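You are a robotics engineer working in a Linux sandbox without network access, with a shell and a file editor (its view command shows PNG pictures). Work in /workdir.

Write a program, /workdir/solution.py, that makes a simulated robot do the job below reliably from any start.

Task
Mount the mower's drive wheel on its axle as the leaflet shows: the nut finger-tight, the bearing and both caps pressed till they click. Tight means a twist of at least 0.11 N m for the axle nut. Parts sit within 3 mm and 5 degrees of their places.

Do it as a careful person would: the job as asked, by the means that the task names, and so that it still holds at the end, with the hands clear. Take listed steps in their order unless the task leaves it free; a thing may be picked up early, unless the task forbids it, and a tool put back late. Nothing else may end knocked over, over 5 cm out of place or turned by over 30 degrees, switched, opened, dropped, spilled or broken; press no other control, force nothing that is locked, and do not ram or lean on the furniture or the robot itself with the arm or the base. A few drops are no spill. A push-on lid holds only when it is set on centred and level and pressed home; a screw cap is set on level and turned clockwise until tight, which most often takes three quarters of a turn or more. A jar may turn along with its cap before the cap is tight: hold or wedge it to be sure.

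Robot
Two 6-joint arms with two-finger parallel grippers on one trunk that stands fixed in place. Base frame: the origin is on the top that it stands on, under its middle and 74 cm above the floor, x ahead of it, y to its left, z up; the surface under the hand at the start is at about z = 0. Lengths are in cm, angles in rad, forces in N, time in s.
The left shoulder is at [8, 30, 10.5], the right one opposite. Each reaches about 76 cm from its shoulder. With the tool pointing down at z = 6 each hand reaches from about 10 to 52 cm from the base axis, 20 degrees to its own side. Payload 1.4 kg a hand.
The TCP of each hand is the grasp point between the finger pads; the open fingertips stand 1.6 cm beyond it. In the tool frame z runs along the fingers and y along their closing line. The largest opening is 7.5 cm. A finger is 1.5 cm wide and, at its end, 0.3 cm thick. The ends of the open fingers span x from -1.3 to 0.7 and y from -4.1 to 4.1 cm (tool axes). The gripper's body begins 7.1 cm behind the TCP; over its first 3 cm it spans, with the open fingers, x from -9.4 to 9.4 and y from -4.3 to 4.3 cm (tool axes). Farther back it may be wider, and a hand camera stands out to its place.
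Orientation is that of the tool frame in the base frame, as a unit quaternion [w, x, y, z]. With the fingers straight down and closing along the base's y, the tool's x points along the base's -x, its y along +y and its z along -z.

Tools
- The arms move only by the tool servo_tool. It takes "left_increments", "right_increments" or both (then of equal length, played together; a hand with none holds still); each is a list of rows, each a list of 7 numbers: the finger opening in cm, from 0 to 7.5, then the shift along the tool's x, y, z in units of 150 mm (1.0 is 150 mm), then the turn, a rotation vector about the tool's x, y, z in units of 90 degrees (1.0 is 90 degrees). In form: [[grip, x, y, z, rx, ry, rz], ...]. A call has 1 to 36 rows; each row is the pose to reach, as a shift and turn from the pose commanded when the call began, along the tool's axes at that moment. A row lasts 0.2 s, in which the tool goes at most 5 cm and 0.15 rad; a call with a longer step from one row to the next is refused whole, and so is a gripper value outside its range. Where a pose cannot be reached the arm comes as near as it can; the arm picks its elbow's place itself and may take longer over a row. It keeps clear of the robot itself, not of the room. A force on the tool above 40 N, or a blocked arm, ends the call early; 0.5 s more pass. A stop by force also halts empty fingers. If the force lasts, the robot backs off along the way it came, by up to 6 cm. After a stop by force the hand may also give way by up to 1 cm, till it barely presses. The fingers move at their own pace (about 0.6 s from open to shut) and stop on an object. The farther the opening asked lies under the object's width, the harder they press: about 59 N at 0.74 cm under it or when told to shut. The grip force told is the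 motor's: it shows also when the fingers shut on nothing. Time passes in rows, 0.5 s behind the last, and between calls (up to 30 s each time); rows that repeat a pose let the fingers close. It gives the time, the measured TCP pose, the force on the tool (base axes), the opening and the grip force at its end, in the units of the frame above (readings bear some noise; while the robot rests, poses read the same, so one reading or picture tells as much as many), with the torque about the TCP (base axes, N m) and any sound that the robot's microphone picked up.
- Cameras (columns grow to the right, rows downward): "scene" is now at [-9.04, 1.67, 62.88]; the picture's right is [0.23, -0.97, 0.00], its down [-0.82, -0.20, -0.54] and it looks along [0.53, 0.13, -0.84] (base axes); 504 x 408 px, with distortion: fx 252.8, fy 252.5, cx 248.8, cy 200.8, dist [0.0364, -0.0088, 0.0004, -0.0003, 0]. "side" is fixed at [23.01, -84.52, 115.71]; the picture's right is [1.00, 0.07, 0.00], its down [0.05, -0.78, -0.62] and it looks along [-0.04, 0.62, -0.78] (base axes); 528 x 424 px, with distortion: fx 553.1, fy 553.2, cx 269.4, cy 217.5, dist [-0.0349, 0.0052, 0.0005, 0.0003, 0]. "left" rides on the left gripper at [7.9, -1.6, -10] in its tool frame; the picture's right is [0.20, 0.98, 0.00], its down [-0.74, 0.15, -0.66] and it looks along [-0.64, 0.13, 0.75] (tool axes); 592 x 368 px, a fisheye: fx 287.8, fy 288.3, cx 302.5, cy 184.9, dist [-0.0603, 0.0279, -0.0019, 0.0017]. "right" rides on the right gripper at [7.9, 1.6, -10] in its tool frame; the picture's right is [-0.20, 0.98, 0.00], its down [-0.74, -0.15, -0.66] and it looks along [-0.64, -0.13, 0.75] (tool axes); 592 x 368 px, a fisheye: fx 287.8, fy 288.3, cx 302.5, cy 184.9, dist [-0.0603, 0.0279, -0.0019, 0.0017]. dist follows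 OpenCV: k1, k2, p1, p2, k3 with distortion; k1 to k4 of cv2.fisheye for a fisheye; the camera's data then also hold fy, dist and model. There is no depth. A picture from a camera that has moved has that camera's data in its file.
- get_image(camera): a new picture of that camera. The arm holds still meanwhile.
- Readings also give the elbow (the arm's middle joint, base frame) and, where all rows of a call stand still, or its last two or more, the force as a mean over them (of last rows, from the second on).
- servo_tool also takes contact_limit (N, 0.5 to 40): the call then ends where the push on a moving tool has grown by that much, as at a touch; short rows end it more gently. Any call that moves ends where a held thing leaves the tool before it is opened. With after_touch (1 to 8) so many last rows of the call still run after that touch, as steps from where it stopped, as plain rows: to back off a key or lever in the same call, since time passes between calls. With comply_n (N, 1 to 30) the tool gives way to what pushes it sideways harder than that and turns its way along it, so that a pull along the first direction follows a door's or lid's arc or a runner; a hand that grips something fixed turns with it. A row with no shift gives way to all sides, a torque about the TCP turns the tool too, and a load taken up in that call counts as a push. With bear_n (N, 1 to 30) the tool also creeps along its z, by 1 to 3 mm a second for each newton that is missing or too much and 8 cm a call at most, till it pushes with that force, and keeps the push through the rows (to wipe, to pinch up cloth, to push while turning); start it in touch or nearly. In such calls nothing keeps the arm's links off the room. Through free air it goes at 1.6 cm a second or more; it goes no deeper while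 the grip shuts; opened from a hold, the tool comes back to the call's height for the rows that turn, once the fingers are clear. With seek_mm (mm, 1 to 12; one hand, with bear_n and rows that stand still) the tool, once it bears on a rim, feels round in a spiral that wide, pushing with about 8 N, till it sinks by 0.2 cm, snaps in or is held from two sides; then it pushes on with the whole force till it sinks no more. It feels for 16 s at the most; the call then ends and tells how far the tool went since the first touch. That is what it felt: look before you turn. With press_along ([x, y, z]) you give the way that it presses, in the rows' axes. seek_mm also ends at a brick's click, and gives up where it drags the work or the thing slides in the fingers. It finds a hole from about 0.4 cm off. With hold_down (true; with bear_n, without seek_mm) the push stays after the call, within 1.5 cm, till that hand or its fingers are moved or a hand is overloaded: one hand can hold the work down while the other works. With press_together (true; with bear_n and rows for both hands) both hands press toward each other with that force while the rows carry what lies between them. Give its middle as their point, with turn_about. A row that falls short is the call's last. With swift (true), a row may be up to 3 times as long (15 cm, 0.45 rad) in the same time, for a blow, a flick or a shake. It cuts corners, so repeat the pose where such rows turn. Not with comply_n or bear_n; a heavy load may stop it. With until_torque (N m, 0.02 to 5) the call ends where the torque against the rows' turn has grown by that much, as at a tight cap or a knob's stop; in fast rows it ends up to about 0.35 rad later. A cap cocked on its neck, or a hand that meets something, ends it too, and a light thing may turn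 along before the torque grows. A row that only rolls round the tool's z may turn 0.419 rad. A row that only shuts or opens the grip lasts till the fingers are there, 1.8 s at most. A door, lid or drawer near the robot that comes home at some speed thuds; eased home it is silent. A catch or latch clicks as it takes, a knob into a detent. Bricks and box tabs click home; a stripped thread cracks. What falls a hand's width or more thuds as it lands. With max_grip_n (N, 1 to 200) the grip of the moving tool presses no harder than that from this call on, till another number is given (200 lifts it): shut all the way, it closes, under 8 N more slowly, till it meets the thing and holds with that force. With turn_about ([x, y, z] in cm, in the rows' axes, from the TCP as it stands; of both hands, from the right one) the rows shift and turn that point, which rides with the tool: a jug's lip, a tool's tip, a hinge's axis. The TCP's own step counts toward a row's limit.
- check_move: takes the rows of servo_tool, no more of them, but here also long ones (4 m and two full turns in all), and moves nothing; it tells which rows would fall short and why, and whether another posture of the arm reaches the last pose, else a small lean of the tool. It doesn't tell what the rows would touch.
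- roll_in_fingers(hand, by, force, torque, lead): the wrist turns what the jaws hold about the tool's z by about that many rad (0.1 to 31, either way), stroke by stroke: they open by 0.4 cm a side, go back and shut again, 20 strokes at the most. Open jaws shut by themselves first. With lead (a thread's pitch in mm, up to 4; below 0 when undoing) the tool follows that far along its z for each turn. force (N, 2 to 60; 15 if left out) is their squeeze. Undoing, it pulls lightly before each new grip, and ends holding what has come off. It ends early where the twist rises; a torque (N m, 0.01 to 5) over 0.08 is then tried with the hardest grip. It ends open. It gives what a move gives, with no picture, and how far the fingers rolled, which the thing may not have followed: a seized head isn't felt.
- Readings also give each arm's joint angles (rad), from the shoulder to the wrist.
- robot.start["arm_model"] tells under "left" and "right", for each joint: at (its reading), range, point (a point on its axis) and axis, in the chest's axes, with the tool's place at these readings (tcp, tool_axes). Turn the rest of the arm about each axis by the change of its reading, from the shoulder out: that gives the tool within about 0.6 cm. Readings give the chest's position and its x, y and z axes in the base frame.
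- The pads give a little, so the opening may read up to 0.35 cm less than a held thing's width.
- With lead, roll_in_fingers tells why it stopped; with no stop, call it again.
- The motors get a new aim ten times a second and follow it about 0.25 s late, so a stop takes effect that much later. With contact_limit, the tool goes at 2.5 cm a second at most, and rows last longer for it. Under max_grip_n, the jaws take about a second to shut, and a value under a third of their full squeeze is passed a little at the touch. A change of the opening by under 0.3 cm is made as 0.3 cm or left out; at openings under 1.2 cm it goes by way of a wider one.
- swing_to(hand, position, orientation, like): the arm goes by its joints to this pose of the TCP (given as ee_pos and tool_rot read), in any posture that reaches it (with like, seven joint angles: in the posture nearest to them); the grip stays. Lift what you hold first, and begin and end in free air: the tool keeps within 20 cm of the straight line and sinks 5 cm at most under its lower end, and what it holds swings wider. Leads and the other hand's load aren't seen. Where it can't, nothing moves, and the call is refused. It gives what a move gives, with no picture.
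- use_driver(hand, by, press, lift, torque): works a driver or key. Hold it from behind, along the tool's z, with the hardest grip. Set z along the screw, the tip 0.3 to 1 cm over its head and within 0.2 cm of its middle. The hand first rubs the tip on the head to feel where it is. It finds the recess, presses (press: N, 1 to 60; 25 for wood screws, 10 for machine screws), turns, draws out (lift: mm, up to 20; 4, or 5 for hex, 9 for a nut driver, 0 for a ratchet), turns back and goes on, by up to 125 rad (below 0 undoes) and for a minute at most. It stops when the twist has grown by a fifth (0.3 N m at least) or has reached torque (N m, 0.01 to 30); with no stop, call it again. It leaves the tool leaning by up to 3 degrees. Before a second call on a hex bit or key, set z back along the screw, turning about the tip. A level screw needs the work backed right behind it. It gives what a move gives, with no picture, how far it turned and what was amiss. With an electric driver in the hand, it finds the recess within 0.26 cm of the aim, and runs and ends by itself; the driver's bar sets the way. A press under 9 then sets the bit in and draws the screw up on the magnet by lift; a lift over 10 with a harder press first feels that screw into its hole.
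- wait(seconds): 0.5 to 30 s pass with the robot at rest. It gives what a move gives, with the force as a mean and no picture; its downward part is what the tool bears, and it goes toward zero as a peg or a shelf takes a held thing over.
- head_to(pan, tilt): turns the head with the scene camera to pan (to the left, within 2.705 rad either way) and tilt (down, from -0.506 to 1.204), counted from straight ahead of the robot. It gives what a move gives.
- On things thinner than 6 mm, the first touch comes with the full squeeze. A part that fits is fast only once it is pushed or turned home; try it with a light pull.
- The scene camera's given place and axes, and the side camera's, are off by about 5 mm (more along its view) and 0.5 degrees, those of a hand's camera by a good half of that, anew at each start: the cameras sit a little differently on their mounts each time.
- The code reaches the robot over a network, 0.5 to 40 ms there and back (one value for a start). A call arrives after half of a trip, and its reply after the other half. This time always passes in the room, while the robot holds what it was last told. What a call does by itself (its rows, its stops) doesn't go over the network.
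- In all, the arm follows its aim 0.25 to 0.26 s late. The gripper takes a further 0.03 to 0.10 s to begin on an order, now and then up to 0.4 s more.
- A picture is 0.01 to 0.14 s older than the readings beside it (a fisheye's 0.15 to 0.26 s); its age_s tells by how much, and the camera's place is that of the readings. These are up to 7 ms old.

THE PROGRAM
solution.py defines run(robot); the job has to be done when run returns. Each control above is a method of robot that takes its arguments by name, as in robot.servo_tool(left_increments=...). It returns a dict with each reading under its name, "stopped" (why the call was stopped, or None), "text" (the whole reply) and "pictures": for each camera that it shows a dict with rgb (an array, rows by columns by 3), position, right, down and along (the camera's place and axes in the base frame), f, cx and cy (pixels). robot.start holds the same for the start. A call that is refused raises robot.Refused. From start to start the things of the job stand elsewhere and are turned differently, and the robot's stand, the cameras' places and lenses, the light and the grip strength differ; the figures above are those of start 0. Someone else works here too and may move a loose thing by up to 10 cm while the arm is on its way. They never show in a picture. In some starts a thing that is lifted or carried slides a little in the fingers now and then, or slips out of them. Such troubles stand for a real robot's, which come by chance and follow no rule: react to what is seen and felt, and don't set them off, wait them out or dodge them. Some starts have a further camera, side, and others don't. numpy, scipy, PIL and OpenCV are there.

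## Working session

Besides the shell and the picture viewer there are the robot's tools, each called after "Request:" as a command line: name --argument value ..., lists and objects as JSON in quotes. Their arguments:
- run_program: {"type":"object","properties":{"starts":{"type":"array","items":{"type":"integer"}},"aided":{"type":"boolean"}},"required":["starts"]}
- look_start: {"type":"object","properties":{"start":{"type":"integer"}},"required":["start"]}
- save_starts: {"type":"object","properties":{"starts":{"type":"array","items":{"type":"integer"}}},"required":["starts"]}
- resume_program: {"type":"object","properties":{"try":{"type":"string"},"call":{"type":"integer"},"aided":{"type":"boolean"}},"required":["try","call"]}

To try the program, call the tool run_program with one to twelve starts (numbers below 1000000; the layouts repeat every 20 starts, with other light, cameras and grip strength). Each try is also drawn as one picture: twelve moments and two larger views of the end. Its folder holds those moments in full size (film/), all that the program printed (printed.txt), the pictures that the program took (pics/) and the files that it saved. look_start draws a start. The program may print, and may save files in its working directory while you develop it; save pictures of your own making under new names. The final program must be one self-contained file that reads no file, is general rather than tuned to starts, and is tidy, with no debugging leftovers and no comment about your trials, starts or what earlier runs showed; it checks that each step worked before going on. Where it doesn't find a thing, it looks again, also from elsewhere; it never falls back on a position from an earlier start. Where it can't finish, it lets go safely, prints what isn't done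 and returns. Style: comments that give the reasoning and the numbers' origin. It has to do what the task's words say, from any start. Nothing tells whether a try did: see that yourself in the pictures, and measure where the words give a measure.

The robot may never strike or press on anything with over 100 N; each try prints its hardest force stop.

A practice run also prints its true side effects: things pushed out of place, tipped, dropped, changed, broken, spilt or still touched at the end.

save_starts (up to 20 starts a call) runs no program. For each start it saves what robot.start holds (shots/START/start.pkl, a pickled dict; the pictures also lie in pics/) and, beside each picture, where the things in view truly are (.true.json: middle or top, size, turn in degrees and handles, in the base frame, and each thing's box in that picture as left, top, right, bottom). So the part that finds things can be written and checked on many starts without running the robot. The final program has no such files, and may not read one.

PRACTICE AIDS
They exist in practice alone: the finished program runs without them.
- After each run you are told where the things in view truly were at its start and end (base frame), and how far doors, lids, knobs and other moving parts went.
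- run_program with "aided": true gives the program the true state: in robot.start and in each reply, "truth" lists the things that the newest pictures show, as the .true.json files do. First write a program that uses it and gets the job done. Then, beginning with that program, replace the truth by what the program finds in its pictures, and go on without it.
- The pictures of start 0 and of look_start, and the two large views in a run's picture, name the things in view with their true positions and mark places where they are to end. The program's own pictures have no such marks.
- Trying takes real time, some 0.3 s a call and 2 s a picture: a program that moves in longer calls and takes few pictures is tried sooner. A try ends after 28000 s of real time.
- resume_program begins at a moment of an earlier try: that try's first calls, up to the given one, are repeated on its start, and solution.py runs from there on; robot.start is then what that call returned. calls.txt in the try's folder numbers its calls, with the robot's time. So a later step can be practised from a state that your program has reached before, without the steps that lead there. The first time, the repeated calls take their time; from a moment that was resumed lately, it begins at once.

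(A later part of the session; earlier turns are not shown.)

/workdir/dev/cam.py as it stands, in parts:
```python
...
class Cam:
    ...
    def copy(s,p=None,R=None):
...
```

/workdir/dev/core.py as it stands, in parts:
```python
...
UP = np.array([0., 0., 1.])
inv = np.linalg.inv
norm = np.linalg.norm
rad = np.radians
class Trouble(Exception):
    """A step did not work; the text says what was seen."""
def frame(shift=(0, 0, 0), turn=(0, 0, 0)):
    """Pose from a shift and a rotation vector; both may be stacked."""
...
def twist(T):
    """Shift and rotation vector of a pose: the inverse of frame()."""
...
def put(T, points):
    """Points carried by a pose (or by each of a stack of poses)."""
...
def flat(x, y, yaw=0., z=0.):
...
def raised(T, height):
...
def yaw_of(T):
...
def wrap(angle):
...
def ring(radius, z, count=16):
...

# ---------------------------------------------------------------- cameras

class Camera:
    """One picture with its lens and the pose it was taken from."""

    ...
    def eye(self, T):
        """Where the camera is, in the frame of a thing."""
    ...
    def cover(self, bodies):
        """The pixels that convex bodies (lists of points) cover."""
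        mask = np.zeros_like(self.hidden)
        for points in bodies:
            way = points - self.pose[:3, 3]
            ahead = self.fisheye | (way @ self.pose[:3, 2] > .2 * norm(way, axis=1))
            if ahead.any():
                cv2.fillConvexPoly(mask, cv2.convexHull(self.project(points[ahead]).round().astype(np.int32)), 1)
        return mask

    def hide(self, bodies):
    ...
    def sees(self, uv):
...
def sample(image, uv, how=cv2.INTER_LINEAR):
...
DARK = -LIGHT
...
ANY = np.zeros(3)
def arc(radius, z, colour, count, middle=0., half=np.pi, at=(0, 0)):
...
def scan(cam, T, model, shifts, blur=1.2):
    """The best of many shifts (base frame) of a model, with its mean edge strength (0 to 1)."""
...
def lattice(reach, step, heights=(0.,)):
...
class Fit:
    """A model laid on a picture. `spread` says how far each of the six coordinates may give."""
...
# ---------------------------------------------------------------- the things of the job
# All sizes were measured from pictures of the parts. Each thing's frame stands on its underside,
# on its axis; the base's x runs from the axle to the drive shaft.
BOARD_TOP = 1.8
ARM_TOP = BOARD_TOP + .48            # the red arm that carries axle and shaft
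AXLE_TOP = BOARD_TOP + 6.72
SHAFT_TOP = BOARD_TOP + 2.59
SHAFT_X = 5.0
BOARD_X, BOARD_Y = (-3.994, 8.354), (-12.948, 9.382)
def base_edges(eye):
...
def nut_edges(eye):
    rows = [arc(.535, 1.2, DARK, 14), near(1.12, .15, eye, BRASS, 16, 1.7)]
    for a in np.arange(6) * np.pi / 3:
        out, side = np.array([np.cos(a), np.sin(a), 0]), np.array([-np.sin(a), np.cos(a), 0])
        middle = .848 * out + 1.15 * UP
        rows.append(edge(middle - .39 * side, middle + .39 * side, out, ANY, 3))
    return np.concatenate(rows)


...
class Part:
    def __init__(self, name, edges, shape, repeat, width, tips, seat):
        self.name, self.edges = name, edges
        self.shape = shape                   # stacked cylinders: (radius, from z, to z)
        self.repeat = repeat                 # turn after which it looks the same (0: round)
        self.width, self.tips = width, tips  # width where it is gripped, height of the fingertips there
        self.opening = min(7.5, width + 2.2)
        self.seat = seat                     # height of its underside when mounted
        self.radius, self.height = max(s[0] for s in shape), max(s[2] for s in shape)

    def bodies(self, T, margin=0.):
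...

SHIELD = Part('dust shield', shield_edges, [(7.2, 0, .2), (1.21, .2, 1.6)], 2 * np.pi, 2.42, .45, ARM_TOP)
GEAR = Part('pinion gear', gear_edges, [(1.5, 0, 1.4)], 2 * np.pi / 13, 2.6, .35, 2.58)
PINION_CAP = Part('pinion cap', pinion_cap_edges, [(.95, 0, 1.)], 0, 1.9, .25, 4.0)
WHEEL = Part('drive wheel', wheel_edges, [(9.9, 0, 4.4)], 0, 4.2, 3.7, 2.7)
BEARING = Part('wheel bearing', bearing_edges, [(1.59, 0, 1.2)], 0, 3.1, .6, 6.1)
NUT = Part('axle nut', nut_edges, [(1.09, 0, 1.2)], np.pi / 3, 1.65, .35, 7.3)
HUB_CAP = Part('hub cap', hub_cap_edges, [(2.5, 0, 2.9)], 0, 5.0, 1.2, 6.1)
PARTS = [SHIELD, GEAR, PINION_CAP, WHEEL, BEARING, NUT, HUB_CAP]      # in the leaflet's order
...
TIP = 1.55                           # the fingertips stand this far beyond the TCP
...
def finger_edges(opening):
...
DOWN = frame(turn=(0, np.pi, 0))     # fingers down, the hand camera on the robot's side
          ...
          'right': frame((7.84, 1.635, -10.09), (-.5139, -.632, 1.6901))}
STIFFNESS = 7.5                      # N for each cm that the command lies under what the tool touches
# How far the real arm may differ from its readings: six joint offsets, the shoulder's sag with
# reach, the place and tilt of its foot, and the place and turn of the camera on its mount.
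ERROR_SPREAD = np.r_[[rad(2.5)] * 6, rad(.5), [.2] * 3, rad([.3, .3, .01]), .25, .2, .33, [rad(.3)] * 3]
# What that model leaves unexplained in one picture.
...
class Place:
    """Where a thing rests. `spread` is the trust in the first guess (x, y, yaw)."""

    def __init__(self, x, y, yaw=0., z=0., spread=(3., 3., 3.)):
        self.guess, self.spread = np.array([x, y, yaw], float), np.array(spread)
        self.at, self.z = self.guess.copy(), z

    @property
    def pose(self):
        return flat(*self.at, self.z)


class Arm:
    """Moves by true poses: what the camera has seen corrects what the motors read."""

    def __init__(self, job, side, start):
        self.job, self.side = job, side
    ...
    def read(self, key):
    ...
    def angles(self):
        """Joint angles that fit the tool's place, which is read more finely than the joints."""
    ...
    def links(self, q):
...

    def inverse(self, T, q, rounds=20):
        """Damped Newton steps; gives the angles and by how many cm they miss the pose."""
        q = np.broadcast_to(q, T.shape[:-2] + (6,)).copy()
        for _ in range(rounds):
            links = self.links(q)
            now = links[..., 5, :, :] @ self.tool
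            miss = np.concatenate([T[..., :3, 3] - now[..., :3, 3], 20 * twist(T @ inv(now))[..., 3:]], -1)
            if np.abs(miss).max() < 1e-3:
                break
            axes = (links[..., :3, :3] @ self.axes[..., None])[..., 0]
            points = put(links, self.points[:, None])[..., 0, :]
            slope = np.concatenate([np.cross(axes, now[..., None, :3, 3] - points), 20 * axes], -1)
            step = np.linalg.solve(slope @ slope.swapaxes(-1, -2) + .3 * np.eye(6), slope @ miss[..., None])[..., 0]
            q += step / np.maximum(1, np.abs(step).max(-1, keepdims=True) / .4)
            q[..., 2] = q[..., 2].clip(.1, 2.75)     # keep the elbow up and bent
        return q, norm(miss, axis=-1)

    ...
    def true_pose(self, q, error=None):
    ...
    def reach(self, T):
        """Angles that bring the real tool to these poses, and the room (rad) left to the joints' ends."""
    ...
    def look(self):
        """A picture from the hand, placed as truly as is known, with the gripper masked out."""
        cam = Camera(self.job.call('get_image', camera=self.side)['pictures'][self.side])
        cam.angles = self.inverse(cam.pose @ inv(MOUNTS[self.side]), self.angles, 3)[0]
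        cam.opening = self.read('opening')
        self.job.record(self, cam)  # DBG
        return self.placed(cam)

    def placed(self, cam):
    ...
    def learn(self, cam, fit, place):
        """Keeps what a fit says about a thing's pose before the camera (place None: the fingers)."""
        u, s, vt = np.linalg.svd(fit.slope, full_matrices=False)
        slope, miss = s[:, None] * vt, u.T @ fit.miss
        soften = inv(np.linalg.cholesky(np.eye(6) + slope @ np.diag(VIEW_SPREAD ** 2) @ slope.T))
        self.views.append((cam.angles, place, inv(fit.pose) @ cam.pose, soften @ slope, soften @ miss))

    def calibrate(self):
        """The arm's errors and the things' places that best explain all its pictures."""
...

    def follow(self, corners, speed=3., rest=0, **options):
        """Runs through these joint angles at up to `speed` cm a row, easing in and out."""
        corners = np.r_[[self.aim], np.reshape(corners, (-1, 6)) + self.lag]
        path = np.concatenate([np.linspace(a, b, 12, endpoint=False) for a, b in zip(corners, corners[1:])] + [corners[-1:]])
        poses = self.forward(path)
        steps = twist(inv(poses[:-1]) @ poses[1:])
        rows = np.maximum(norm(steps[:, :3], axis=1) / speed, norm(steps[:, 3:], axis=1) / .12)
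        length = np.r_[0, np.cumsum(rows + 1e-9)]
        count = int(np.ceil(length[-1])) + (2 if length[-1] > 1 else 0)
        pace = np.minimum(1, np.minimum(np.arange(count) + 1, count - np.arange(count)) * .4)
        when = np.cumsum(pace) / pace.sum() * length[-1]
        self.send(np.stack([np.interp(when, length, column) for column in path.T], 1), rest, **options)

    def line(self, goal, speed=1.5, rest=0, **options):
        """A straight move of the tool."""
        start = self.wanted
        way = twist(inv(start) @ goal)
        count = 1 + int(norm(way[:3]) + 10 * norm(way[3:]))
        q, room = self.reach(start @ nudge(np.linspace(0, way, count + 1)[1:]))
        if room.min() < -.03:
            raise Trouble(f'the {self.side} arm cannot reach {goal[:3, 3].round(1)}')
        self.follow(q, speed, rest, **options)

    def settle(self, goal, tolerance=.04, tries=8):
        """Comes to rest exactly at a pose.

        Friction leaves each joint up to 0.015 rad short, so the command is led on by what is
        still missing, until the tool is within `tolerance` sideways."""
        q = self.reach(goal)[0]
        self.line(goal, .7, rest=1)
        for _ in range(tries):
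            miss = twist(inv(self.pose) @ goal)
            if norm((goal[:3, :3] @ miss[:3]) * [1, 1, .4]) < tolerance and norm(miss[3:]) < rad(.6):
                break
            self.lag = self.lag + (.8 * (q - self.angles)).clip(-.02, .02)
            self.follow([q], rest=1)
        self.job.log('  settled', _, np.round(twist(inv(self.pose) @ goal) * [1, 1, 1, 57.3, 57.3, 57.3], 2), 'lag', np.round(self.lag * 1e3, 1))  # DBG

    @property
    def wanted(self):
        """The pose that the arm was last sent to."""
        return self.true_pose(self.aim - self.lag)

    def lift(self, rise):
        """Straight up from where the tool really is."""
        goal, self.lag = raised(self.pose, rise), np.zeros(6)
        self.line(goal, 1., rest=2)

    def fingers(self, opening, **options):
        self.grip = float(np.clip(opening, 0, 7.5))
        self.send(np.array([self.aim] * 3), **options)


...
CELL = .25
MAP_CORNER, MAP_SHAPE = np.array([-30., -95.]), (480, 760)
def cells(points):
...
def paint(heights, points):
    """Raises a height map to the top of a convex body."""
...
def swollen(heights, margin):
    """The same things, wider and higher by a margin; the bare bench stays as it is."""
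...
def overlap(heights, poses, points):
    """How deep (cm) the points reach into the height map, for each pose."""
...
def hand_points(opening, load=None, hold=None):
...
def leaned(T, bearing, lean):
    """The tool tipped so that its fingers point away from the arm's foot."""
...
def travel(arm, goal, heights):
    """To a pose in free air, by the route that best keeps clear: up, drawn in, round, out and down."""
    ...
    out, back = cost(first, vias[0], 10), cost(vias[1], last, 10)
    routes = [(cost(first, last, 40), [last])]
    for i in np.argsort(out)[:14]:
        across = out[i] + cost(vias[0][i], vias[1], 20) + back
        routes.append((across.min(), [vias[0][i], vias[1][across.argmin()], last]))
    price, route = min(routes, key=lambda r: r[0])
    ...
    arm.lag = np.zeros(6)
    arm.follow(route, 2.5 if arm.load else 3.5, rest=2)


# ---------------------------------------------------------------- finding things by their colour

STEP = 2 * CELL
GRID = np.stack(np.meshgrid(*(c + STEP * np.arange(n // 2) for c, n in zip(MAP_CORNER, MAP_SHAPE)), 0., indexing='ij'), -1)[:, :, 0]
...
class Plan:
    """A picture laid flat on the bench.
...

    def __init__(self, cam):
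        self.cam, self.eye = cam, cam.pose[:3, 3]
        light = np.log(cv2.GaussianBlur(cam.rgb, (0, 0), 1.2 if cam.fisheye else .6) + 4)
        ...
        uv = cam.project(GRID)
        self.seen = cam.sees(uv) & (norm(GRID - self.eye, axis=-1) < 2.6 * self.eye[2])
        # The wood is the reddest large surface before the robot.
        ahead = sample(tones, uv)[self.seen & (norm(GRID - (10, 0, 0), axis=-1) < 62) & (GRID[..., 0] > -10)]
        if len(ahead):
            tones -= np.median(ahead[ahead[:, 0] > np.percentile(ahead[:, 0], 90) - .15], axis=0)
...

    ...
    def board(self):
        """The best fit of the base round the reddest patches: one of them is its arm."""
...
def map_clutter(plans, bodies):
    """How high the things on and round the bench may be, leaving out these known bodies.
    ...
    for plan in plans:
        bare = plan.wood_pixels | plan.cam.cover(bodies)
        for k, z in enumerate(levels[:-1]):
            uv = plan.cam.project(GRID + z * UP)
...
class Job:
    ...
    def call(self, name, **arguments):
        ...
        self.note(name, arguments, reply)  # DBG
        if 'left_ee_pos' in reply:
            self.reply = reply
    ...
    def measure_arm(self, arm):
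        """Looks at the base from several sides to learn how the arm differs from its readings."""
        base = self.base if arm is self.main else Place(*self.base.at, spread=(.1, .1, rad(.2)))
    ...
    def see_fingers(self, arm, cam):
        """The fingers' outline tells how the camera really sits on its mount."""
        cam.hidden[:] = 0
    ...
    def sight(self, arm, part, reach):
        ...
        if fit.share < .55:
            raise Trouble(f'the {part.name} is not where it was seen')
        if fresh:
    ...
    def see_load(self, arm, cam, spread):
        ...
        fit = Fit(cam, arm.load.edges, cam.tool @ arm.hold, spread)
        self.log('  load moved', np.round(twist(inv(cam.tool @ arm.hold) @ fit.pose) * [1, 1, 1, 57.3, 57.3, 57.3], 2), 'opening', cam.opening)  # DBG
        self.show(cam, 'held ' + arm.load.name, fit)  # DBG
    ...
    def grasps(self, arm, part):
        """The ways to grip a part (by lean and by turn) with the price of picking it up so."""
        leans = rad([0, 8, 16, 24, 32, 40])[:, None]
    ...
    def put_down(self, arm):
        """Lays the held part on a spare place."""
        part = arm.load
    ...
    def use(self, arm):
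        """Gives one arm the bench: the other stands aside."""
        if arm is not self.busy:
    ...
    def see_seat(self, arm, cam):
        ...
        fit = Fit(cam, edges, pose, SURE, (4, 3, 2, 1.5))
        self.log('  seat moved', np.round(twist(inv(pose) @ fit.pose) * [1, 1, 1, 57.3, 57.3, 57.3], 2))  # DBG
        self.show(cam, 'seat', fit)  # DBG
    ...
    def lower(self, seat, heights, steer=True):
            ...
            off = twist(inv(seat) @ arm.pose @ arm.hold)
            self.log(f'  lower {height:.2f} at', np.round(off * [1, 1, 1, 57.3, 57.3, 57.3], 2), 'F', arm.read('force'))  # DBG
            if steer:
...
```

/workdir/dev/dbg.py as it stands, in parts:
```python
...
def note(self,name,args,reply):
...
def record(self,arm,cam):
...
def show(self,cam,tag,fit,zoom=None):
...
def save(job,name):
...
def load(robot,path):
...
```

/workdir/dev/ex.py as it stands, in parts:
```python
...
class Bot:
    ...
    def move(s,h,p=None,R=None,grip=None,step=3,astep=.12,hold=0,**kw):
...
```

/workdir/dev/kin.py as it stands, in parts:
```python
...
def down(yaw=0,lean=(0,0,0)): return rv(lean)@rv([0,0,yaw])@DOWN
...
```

View /tmp/m1.png

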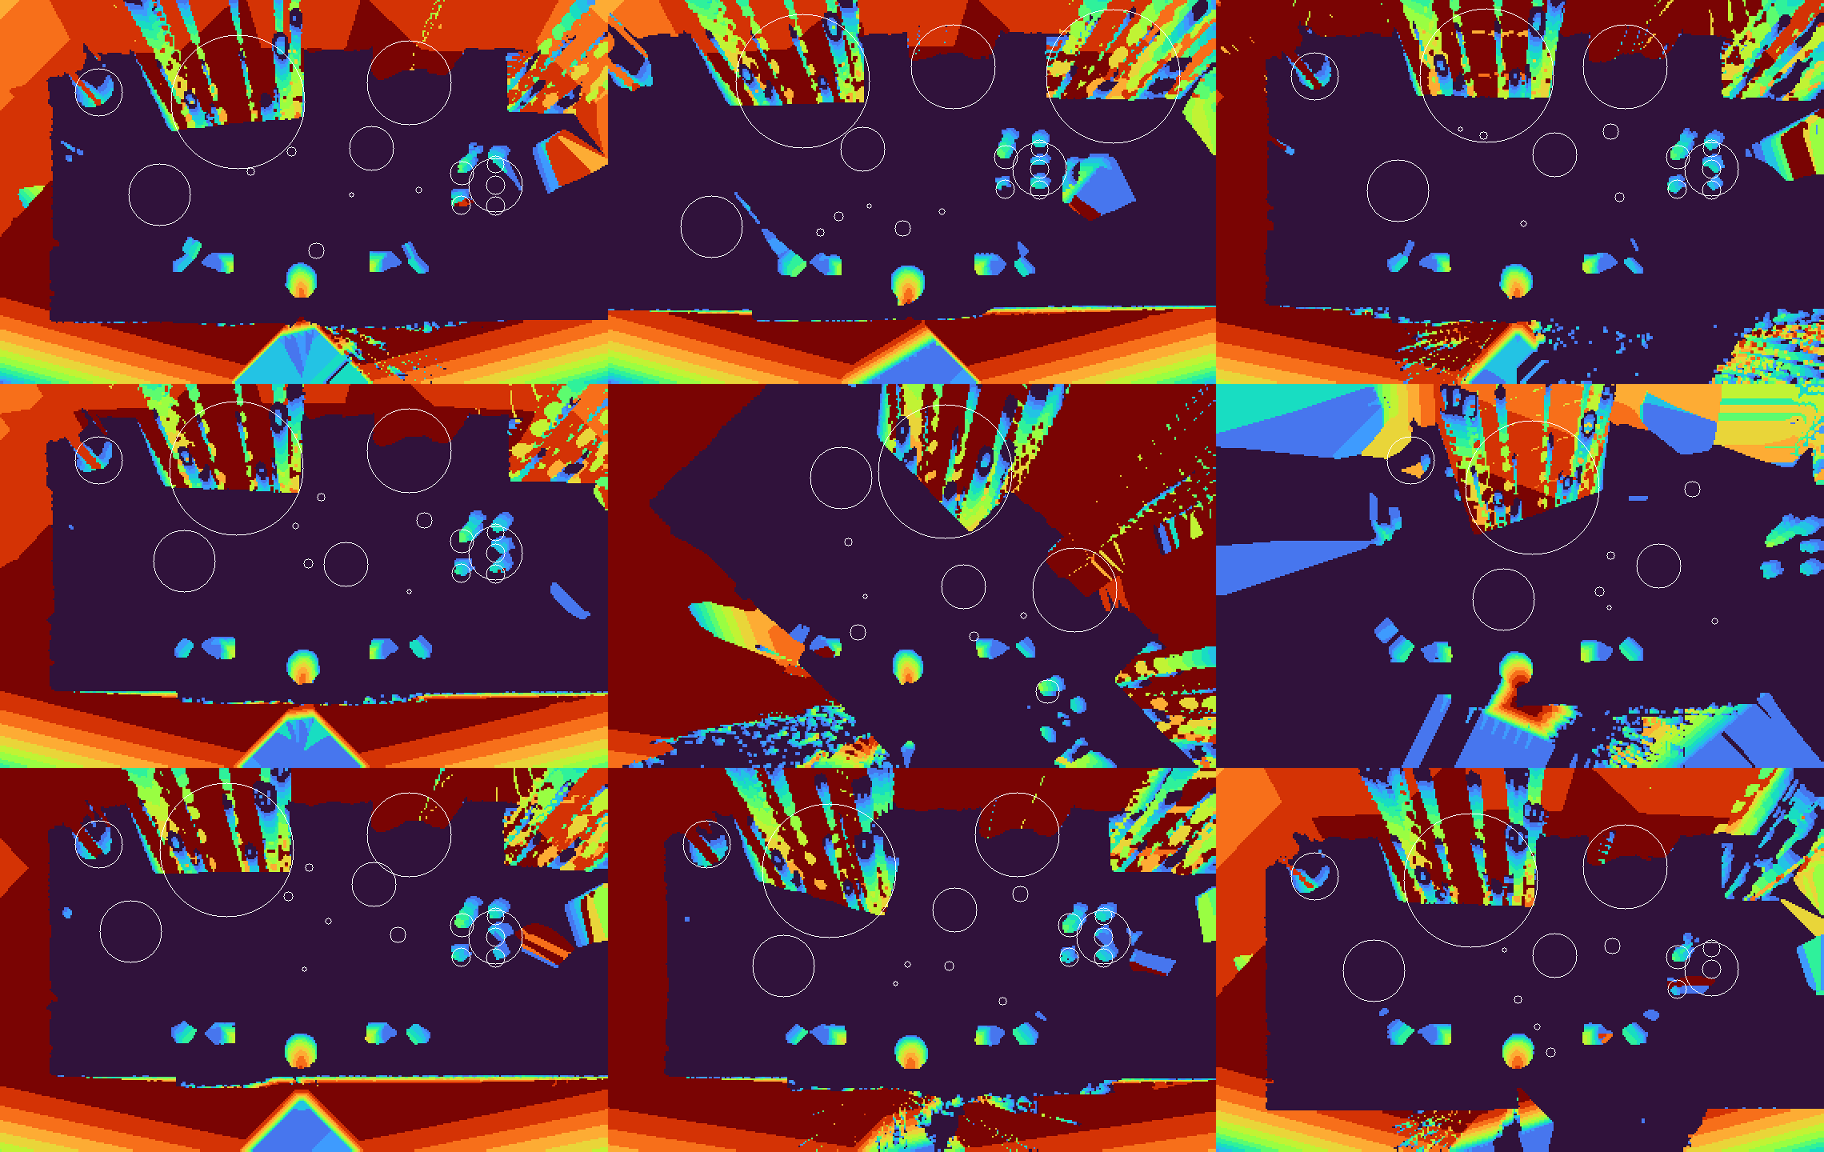

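```bash
cd /workdir && python3 - <<'E'
def sub(p,pairs):
    s=open(p).read()
    for a,b in pairs:
        assert s.count(a)==1,(p,a,s.count(a))
        s=s.replace(a,b)
    open(p,'w').write(s)
sub('src/a_geometry.py',[("ahead = self.fisheye | (way @ self.pose[:3, 2] > .2 * norm(way, axis=1))","ahead = way @ self.pose[:3, 2] > .2 * norm(way, axis=1)"),
('''

# ---------------------------------------------------------------- cameras
''','''

def box(xs, ys, zs):
    return np.array([(x, y, z) for x in xs for y in ys for z in zs], float)


# ---------------------------------------------------------------- cameras
''')])
sub('src/e_finding.py',[("    def __init__(self, cam):\n","    def __init__(self, cam, known=()):\n"),
("        self.seen = cam.sees(uv) & (norm(GRID - self.eye, axis=-1) < 2.6 * self.eye[2])\n",
 "        self.seen = cam.sees(uv) & (norm(GRID - self.eye, axis=-1) < 2.6 * self.eye[2])\n        self.seen &= sample(cam.cover(known), uv, cv2.INTER_NEAREST) == 0\n"),
("        bare = plan.wood_pixels | plan.cam.cover(bodies)\n",
"""        # Small patches of wood colour are pictures on a leaflet or glints on a can.
        _, labels, sizes, _ = cv2.connectedComponentsWithStats(cv2.morphologyEx(plan.wood_pixels, cv2.MORPH_OPEN, np.ones((4, 4))))
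        bare = np.uint8((labels > 0) & (sizes[labels, cv2.CC_STAT_AREA] > 500)) | plan.cam.cover(bodies)
""")])
sub('src/b_things.py',[("rows = [arc(.535, 1.2, DARK, 14),","rows = [arc(.535, 1.2, ANY, 14),"),
("def __init__(self, name, edges, shape, repeat, width, tips, seat):","def __init__(self, name, edges, shape, repeat, width, tips, seat, entry):"),
("        self.seat = seat                     # height of its underside when mounted\n",
 "        self.seat = seat                     # height of its underside when mounted\n        self.entry = entry - seat            # how far over its seat it begins to slide on\n"),
(".45, ARM_TOP)",".45, ARM_TOP, AXLE_TOP)"),(".35, 2.58)",".35, 2.58, SHAFT_TOP)"),(".25, 4.0)",".25, 4.0, SHAFT_TOP)"),
("3.7, 2.7)","3.7, 2.7, AXLE_TOP - 1.17)"),(".6, 6.1)",".6, 6.1, AXLE_TOP)"),(".35, 7.3)",".45, 7.37, AXLE_TOP)"),("1.2, 6.1)","1.2, 6.1, 6.97)")])
sub('src/c_arm.py',[
("STIFFNESS = 7.5                      # N for each cm that the command lies under what the tool touches\n",
 "GAINS = np.array([8000.] * 3 + [1000.] * 3)      # N cm for each rad that a joint trails its command\n"),
("# reach, the place and tilt of its foot, and the place and turn of the camera on its mount.\nERROR_SPREAD = np.r_[[rad(2.5)] * 6, rad(.5), [.2] * 3, rad([.3, .3, .01]),",
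 "# reach, the place (as the head camera has it) and tilt of its foot, and the camera's seat on its mount.\nERROR_SPREAD = np.r_[[rad(2.5)] * 6, rad(.5), 1., 1., .2, rad([.3, .3, .01]),"),
("""    @property
    def pose(self):
        return self.true_pose(self.angles)
""","""    @property
    def pose(self):
        return self.true_pose(self.angles)

    @property
    def holds(self):
        \"\"\"Whether the opening fits the part in the fingers; the pads give by up to 0.35 cm.\"\"\"
        return self.load is not None and -.45 < self.read('opening') - self.load.width < .15
"""),
("""            axes = (links[..., :3, :3] @ self.axes[..., None])[..., 0]
            points = put(links, self.points[:, None])[..., 0, :]
            slope = np.concatenate([np.cross(axes, now[..., None, :3, 3] - points), 20 * axes], -1)
""","""            slope = self.slope(links) * np.repeat([1, 20], 3)
"""),
("""    def inverse(self, T, q, rounds=20):
""","""    def slope(self, links):
        \"\"\"How the tool shifts and turns with each joint.\"\"\"
        axes = (links[..., :3, :3] @ self.axes[..., None])[..., 0]
        points = put(links, self.points[:, None])[..., 0, :]
        return np.concatenate([np.cross(axes, (links[..., 5:, :, :] @ self.tool)[..., :3, 3] - points), axes], -1)

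    def inverse(self, T, q, rounds=20):
"""),
("        self.views.append((cam.angles, place, inv(fit.pose) @ cam.pose, soften @ slope, soften @ miss))\n",
 "        self.views.append((cam.angles, place, inv(fit.pose) @ cam.pose, soften @ slope, soften @ miss))\n        del self.views[12:-24]                       # the first, spread-out views and the newest ones stay\n"),
("def follow(self, corners, speed=3., rest=0, **options):\n        \"\"\"Runs through these joint angles at up to `speed` cm a row, easing in and out.\"\"\"",
 "def follow(self, corners, speed=3., turn=.12, rest=0, **options):\n        \"\"\"Runs through these joint angles at up to `speed` cm and `turn` rad a row, easing in and out.\"\"\""),
("norm(steps[:, 3:], axis=1) / .12)","norm(steps[:, 3:], axis=1) / turn)"),
("self.follow(q, speed, rest, **options)","self.follow(q, speed, rest=rest, **options)"),
("""        for _ in range(tries):
            miss = twist(inv(self.pose) @ goal)
            if norm((goal[:3, :3] @ miss[:3]) * [1, 1, .4]) < tolerance and norm(miss[3:]) < rad(.6):
                break
            self.lag = self.lag + (.8 * (q - self.angles)).clip(-.02, .02)
            self.follow([q], rest=1)
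""","""        for _ in range(tries):
            miss = twist(inv(self.pose) @ goal)
            if norm((goal[:3, :3] @ miss[:3]) * [1, 1, .6]) < tolerance and norm(miss[3:]) < rad(1):
                break
            self.steer(q, .8)
            self.follow([q], rest=1)
"""),
("def settle(self, goal, tolerance=.04, tries=8):","def settle(self, goal, tolerance, tries=5):"),
("""'lag', np.round(self.lag * 1e3, 1))  # DBG
""","""'lag', np.round(self.lag * 1e3, 1))  # DBG
        if norm((self.pose - goal)[:3, 3]) > .45:
            raise Trouble(f'something keeps the {self.side} hand from {goal[:3, 3].round(1)}')

    def steer(self, q, share):
        self.lag = self.lag + (share * (q - self.angles)).clip(-.025, .025)

    def bear(self, force):
        \"\"\"Presses straight down on what the tool touches.

        The wrist is far softer than the shoulder, so a command that merely lies lower would also
        tip the tool and push it sideways. Here each joint is led by its own share of the torque.\"\"\"
        q = self.angles
        self.lag = -force * self.slope(self.links(q))[:, 2] / GAINS
        self.follow([q], .6, rest=2)
"""),
])
sub('src/d_room.py',[("    arm.follow(route, 2.5 if arm.load else 3.5, rest=2)\n","""    arm.follow(route, 2.5 if arm.load else 3.5, rest=2)
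    if norm((arm.pose - goal)[:3, 3]) > 4:
        arm.aim = arm.angles
        raise Trouble(f'the {arm.side} arm fell short of {goal[:3, 3].round(1)}')
""")])
E
cat > src/f_job.py <<'E'


# ---------------------------------------------------------------- what is on the bench

LOOSE = np.r_[[1.] * 3, [rad(3)] * 3]            # how far a fit may move a thing that is only roughly known
SURE = np.r_[[.15] * 3, [rad(.4)] * 3]           # ... and one that is known from the calibrated arm
FITS = .55                                       # share of edges that a true fit has; on bare wood it is 0.2


def outward(arm, bearing, radius, z, turn=np.eye(4)):
    """A tool pose this far out from the arm's foot, with the least lean that reaches it, or None."""
    T = flat(*arm.foot, bearing) @ frame((radius, 0, z)) @ turn @ DOWN
    poses = leaned(T, np.array(bearing), rad(np.arange(0, 60, 4)))
    reached = arm.reach(poses)[1] > .06
    return poses[reached.argmax()] if reached.any() else None


def locate(cam, part, pose, reach, turns=(0,), give=.3):
    """Fits a part that stands level within `reach` of a pose, turned by about one of `turns`."""
    pose = scan(cam, pose, part.edges(cam.eye(pose)), lattice(reach, max(.07, reach / 30)))[1]
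    tries = [scan(cam, T, part.edges(cam.eye(T)), lattice(.21, .07)) for T in pose @ frame(turn=np.outer(turns, UP))]
    return Fit(cam, part.edges, max(tries, key=lambda t: t[0])[1], np.r_[[give] * 3, rad([.5, .5, 4 if part.repeat else .01])])


class Bench:
    """The robot with what it knows of the bench: the base, the parts and the room to move."""

    def __init__(self, robot):
        self.robot, self.reply, self.clicks = robot, robot.start, 0
        self.arms = [Arm(self, side, robot.start) for side in ('left', 'right')]
        self.main = self.busy = None     # the arm that mounts; the arm that is not parked
        self.base = None
        self.places, self.mounted = {}, {}                   # of the loose parts; poses of the mounted ones
        self.sightings = {part: [] for part in PARTS}        # (likeness, place) from all pictures
        self.misses = {part: [] for part in PARTS}           # places where a close look did not find it
        self.overview, self.movables = [], []                # the head's first pictures and the parts in them
        self.clutter = np.zeros(MAP_SHAPE, np.float32)

    def call(self, name, **arguments):
        try:
            reply = getattr(self.robot, name)(**arguments)
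        except self.robot.Refused as refusal:
            raise Trouble(f'{name} was refused: {refusal}') from None
        if 'left_ee_pos' in reply:
            self.reply = reply
        self.note(name, arguments, reply)  # DBG
        self.clicks += 'snap' in str(reply.get('heard'))
        return reply

    def fixtures(self):
        """Bodies of the low, fixed things: the feet of pole and arms, the base and what is mounted on it."""
        bodies = [np.r_[ring(6, 0), ring(5, 2)]] + [box((-4.7, 4.7), (-10.5, 10.5), (0, .5)) + (*arm.foot, 0) for arm in self.arms]
        if self.base:
            bodies += [put(self.base.pose, body) for body in (
                box(BOARD_X, BOARD_Y, (0, BOARD_TOP)), np.r_[ring(.6, 0), ring(.6, AXLE_TOP)],
                ring(.6, SHAFT_TOP) + (SHAFT_X, 0, 0), ring(1.6, BOARD_TOP + 1.6) + (3.4, -11.3, 0))]    # the last: the lever's knob
        return bodies + [body for part, pose in self.mounted.items() for body in part.bodies(pose)]

    def heights(self, arm, without=None):
        """The height map of all that this arm has to keep clear of."""
        other, = (a for a in self.arms if a is not arm)
        bodies = self.fixtures() + other.bodies() + [ring(5, 15) + (*arm.foot, 0), box((-16, 0), (-2, 2), [50])]     # with the pole
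        bodies += [body for part, place in self.places.items() if part is not without for body in part.bodies(place.pose)]
        heights = self.clutter.copy()
        for body in bodies:
            paint(heights, body)
        return heights

    def park(self, arm):
        """Draws an arm in and turns it as far to its own side as the room allows."""
        heights, points = self.heights(arm), hand_points(arm.grip)
        poses = np.array([outward(arm, np.sign(arm.foot[1]) * rad(a), 20, 15) for a in range(75, -1, -15)])
        travel(arm, poses[(overlap(swollen(heights, 3.5), poses, points) + np.arange(6) / 10).argmin()], heights)
        self.busy = None

    def use(self, arm):
        """Gives one arm the bench: the other stands aside."""
        if self.busy not in (arm, None):
            self.park(self.busy)
        self.busy = arm

    # ---- finding things

    def look_around(self):
        for pan in (0, .8, -.8):
            self.call('head_to', pan=pan, tilt=.95)
            cam = Camera(self.call('get_image', camera='scene')['pictures']['scene'])
            cam.hide(body for arm in self.arms for body in arm.bodies(.7))
            self.record(None, cam)  # DBG
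            yield cam

    def look_everywhere(self):
        """Pictures from ever more places: from the hand as it is, from the head, then from both hands all round."""
        if self.busy:
            yield self.busy.look()
        yield from self.look_around()
        for arm in self.arms:
            heights = self.heights(arm)
            for bearing in np.sign(arm.foot[1]) * rad([60, 30, 0, -35, -70, -105]):
                goal = outward(arm, bearing, 20, 16)
                if goal is not None and overlap(swollen(heights, 2), goal, hand_points(7.5)) == 0:
                    self.use(arm)
                    arm.grip = 7.5
                    travel(arm, goal, self.heights(arm))
                    yield arm.look()
        if self.busy:
            self.park(self.busy)
        yield from self.look_around()

    def search(self, cam):
        """Notes whatever looks like a part in a picture."""
        plan = Plan(cam, self.fixtures() + [body for arm in self.arms for body in arm.bodies()[:4]])
        for part in PARTS:
            if part not in self.mounted:
                self.sightings[part] += [(likeness, at) for likeness, at in plan.spots(part)
                                         if min(norm(at - arm.foot) for arm in self.arms) < 64]
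        return plan

    def best_guess(self, part):
        """The likeliest sighting; one that another part fits better or that was tried in vain counts less."""
        def worth(likeness, at):
            rival = any(l > likeness and norm(p - at) < 1.5 for other in PARTS if other not in self.mounted
                        for l, p in self.sightings[other] if other is not part)
            return likeness * (.8 if rival else 1) * .5 ** sum(norm(p - at) < 2 for p in self.misses[part])
        return max(((worth(*s), s[1]) for s in self.sightings[part]), key=lambda s: s[0], default=(0, None))

    def believe(self, part, at):
        self.log('believe', part.name, np.round(at, 1), round(self.best_guess(part)[0], 2))  # DBG
        self.places[part] = Place(*at)
        self.movables += part.bodies(flat(*at), 1.)

    def find(self, part):
        """Settles on a place for a part; the longer the search, the weaker a sighting will do."""
        if part in self.places:
            return
        pictures = self.look_everywhere()
        for enough in np.linspace(.75, .05, 20):
            if self.best_guess(part)[0] > enough:
                self.believe(part, self.best_guess(part)[1])
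                self.clutter = map_clutter(self.overview, self.fixtures() + self.movables)
                return
            cam = next(pictures, None)
            if cam:
                self.search(cam)
        raise Trouble(f'the {part.name} is nowhere to be seen')

    def take_stock(self):
        for part in PARTS:
            worth, at = self.best_guess(part)
            if worth > .7 and part not in self.places:
                self.believe(part, at)
        self.clutter = map_clutter(self.overview, self.fixtures() + self.movables)

    def survey(self):
        """Maps the bench with the arms in two postures, finds the base, and calibrates both arms on it."""
        self.overview = [self.search(cam) for cam in self.look_around()]
        self.take_stock()
        for arm in self.arms:
            self.park(arm)
        cams = [plan.cam for plan in self.overview] + list(self.look_around())
        for cam in chain(cams[3:4], cams, self.look_everywhere()):
            fit = Plan(cam).board()
            if fit and fit.share > .7 and fit.seen > .7:
                break
        else:
            raise Trouble('the base with the axle is nowhere to be seen')
        self.show(cam, 'board', fit)  # DBG
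        # From here on all places are counted as this picture has them.
        self.base = Place(*fit.pose[:2, 3], yaw_of(fit.pose), spread=(.05, .05, rad(1)))
        self.sightings, self.places = {part: [] for part in PARTS}, {}
        self.overview = [self.search(cam) for cam in cams]
        self.take_stock()
        other, self.main = sorted(self.arms, key=lambda arm: -norm(arm.foot - self.base.at[:2]))
        self.measure_arm(other, Place(*self.base.at, spread=self.base.spread))
        self.measure_arm(self.main, self.base)
        self.take_stock()
        self.find(WHEEL)                 # the only part that is tall enough to be in a hand's way

    # ---- close looks

    def measure_arm(self, arm, base):
        """Looks at the base from several sides to learn how the arm differs from its readings."""
        self.use(arm)
        heights, cams, axle = self.heights(arm), [], base.pose[:3, 3]
        distance = norm(axle[:2] - arm.foot)
        for back, aside, z, yaw, lean, tip in ((0, 0, 15, 0, 0, 0), (5, 0, 20, 0, 25, 0), (0, 5, 14, -20, 0, 12),
                                               (0, 0, 13.5, -70, 0, 0), (10, 0, 12, 0, 0, 0), (0, 0, 13.5, 70, 0, 0)):
            turn = frame((0, aside, 0), rad([-tip, -lean, 0])) @ flat(0, 0, rad(yaw) * (1 if distance < 42 else .5))
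            goal = outward(arm, arm.bearing(axle), max(min(distance, 38) - back, 17), z, turn)
            if goal is None or overlap(swollen(heights, 1.5), goal, hand_points(7.5)) > 0:
                continue
            travel(arm, goal, heights)
            cam = arm.look()
            cams.append(cam)
            wide = not arm.views
            tries = [scan(cam, base.pose @ flat(0, 0, yaw), base_edges(cam.eye(base.pose)), lattice(5. if wide else 1.6, .2), 2)
                     for yaw in rad([-9, -6, -3, 0, 3, 6, 9] if wide else [-1.5, 1.5])]
            fit = Fit(cam, base_edges, max(tries, key=lambda t: t[0])[1], LOOSE, (8, 6, 4, 3, 2, 1.5))
            self.show(cam, 'base', fit)  # DBG
            if fit.share > FITS:
                arm.learn(cam, fit, base)
                self.see_fingers(arm, cam)
                arm.calibrate()
        if arm is self.main and not arm.views:
            raise Trouble('the hand camera does not make out the base')
        for cam in cams:
            self.search(arm.placed(cam))

    def see_fingers(self, arm, cam):
        """The fingers' outline tells how the camera really sits on its mount."""
        cam.hidden[:] = 0
        model = finger_edges(cam.opening)
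        start = scan(cam, cam.tool, model, lattice(.7, .05, (-.5, -.25, 0, .25, .5)))[1]
        fit = Fit(cam, lambda eye: model, start, np.r_[[.3] * 3, [rad(.1)] * 3])
        self.show(cam, 'fingers', fit)  # DBG
        if fit.share > .65:
            arm.learn(cam, fit, None)

    def sight(self, arm, part, first):
        """Checks that a loose part lies under the hand, and corrects its place."""
        cam, place = arm.look(), self.places[part]
        if first:
            fit = locate(cam, part, place.pose, 2.3 + part.radius / 4, np.arange(0, part.repeat + .01, rad(5)))
        else:
            fit = locate(cam, part, place.pose, .5)
        self.show(cam, part.name, fit)  # DBG
        if fit.share < FITS or fit.seen < .4:
            self.misses[part].append(self.places.pop(part).at[:2])
            self.search(cam)
            raise Trouble(f'the {part.name} is not where it was seen')
        if first:
            place = self.places[part] = Place(*fit.pose[:2, 3], yaw_of(fit.pose), spread=(1, 1, .2))
        arm.learn(cam, fit, place)
        arm.calibrate()

    def see_load(self, arm, cam, sideways=.05):
        """Where the part really sits in the fingers: it may have slid, most likely downward."""
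        part, pose = arm.load, cam.tool @ arm.hold
        if not arm.holds:
            raise Trouble(f"the {part.name} is not gripped: the opening is {arm.read('opening')} cm")
        spread = np.r_[sideways, sideways, .15, rad([1, 1, 3 if part.repeat else .01])]
        slid = scan(cam, pose, part.edges(cam.eye(pose)), np.outer(np.arange(-.8, .2, .04), UP))[1]
        fit = max((Fit(cam, part.edges, start, spread) for start in (pose, slid)), key=lambda fit: fit.share)
        self.log('  load moved', np.round(twist(inv(pose) @ fit.pose) * [1, 1, 1, 57.3, 57.3, 57.3], 2), 'opening', cam.opening)  # DBG
        self.show(cam, 'held ' + part.name, fit)  # DBG
        if fit.share > .4:
            arm.hold = inv(cam.tool) @ fit.pose

    def see_assembly(self, arm, cam, without=None):
        """Learns from a picture how the base (or the wheel that covers it) really stands before the hand."""
        if arm.load:
            cam.hide(arm.load.bodies(cam.tool @ arm.hold, .1))
        pose, edges, above = self.base.pose, base_edges, PARTS
        if WHEEL in self.mounted and WHEEL is not without:
            pose, edges, above = self.mounted[WHEEL], WHEEL.edges, [BEARING, NUT, HUB_CAP]
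            cam.hide([put(self.base.pose, np.r_[ring(.7, AXLE_TOP - 2), ring(.7, AXLE_TOP)])])
        cam.hide(body for part in above if part in self.mounted for body in part.bodies(self.mounted[part], .15))
        fit = Fit(cam, edges, self.offset @ pose, SURE)
        self.log('  seat moved', np.round(twist(inv(pose) @ fit.pose) * [1, 1, 1, 57.3, 57.3, 57.3], 2), fit.agree.sum())  # DBG
        self.show(cam, 'seat', fit)  # DBG
        if fit.share > .5 and fit.agree.sum() > 25:
            self.offset = fit.pose @ inv(pose)
E
cat > src/g_job.py <<'E'


# ---------------------------------------------------------------- the job

ATTEMPTS = 7                         # for each part
PITCH, NUT_TURNS = .15, 6            # the nut runs free for six turns, then stops hard
TIGHT = .33                          # N m as read: three times what is asked, as up to 0.1 of it is the wrist's friction


def grasp_pose(tips, yaw, lean=0.):
    """The tool in a part's frame: fingertips astride its axis at this height, tipped about the closing line."""
    yaw, lean = np.broadcast_arrays(yaw, lean)
    tips = frame(np.multiply.outer(tips + .65 * np.sin(lean), UP), np.multiply.outer(yaw, UP))
    return tips @ frame(turn=np.multiply.outer(lean, [0, -1, 0])) @ DOWN @ frame(-TIP * UP)


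def spun(T, angles):
    return T @ frame(turn=np.multiply.outer(angles, UP))


def cheapest(options, price):
    return options[np.unravel_index(price.argmin(), price.shape)]


def strain(arm, poses, rises, heights, opening):
    """A price for working at these tool poses and the given heights above them: joints near their ends, little room."""
    q, room = arm.reach(np.stack([raised(poses, rise) for rise in rises]))
    price = np.where(room.min(0) > .02, 1 / (room.min(0).clip(0) + .05) + 1.5 * np.abs(q[0, ..., 5]), np.inf)
    can, points = np.isfinite(price), hand_points(opening)
    for margin, weight in ((.25, 100), (1., 12), (2.5, 1.5)):
        price[can] += weight * overlap(swollen(heights, margin), poses[can], points)
    return price


class Job(Bench):
    def __init__(self, robot):
        super().__init__(robot)
        self.offset = np.eye(4)          # from where the assembly is thought to be to where the hand last saw it
        self.done = []

    def seat(self, part):
        return self.base.pose @ frame((SHAFT_X if part in (GEAR, PINION_CAP) else 0, 0, part.seat))

    def seat_strain(self, part, tools):
        return strain(self.main, tools, (0, AXLE_TOP + 1 - part.seat), self.heights(self.main, part), part.opening - 1)

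    # ---- fetching a part

    def grasps(self, arm, part):
        """The ways to grip a part (by lean and by turn) with the price of picking it up so."""
        leans = rad([0, 8, 16, 24, 32, 40])[:, None]
        yaws = np.pi / 2 + np.arange(0, 2 * np.pi - .01, np.pi / 3 if part is NUT else np.pi / 12)      # the nut by its flats
        grasps = grasp_pose(part.tips, yaws, leans)
        price = strain(arm, self.places[part].pose @ grasps, (0, part.height - part.tips + 3), self.heights(arm, part), part.opening)
        return grasps, price + np.degrees(leans) / 3

    def spare_places(self, arm, part):
        """Free patches of bench where the main arm can work with its fingers straight down, with their prices."""
        spots = lattice(36, 3)[:, :2] + self.main.foot
        distance = norm(spots - self.main.foot, axis=1)
        room = CELL * cv2.distanceTransform(np.uint8(self.heights(arm, part) == 0), cv2.DIST_L2, 5)[cells(spots)] - part.radius
        good = (distance > 19) & (distance < 36) & (spots[:, 0] > 6 + part.radius) & (room > 1.2)
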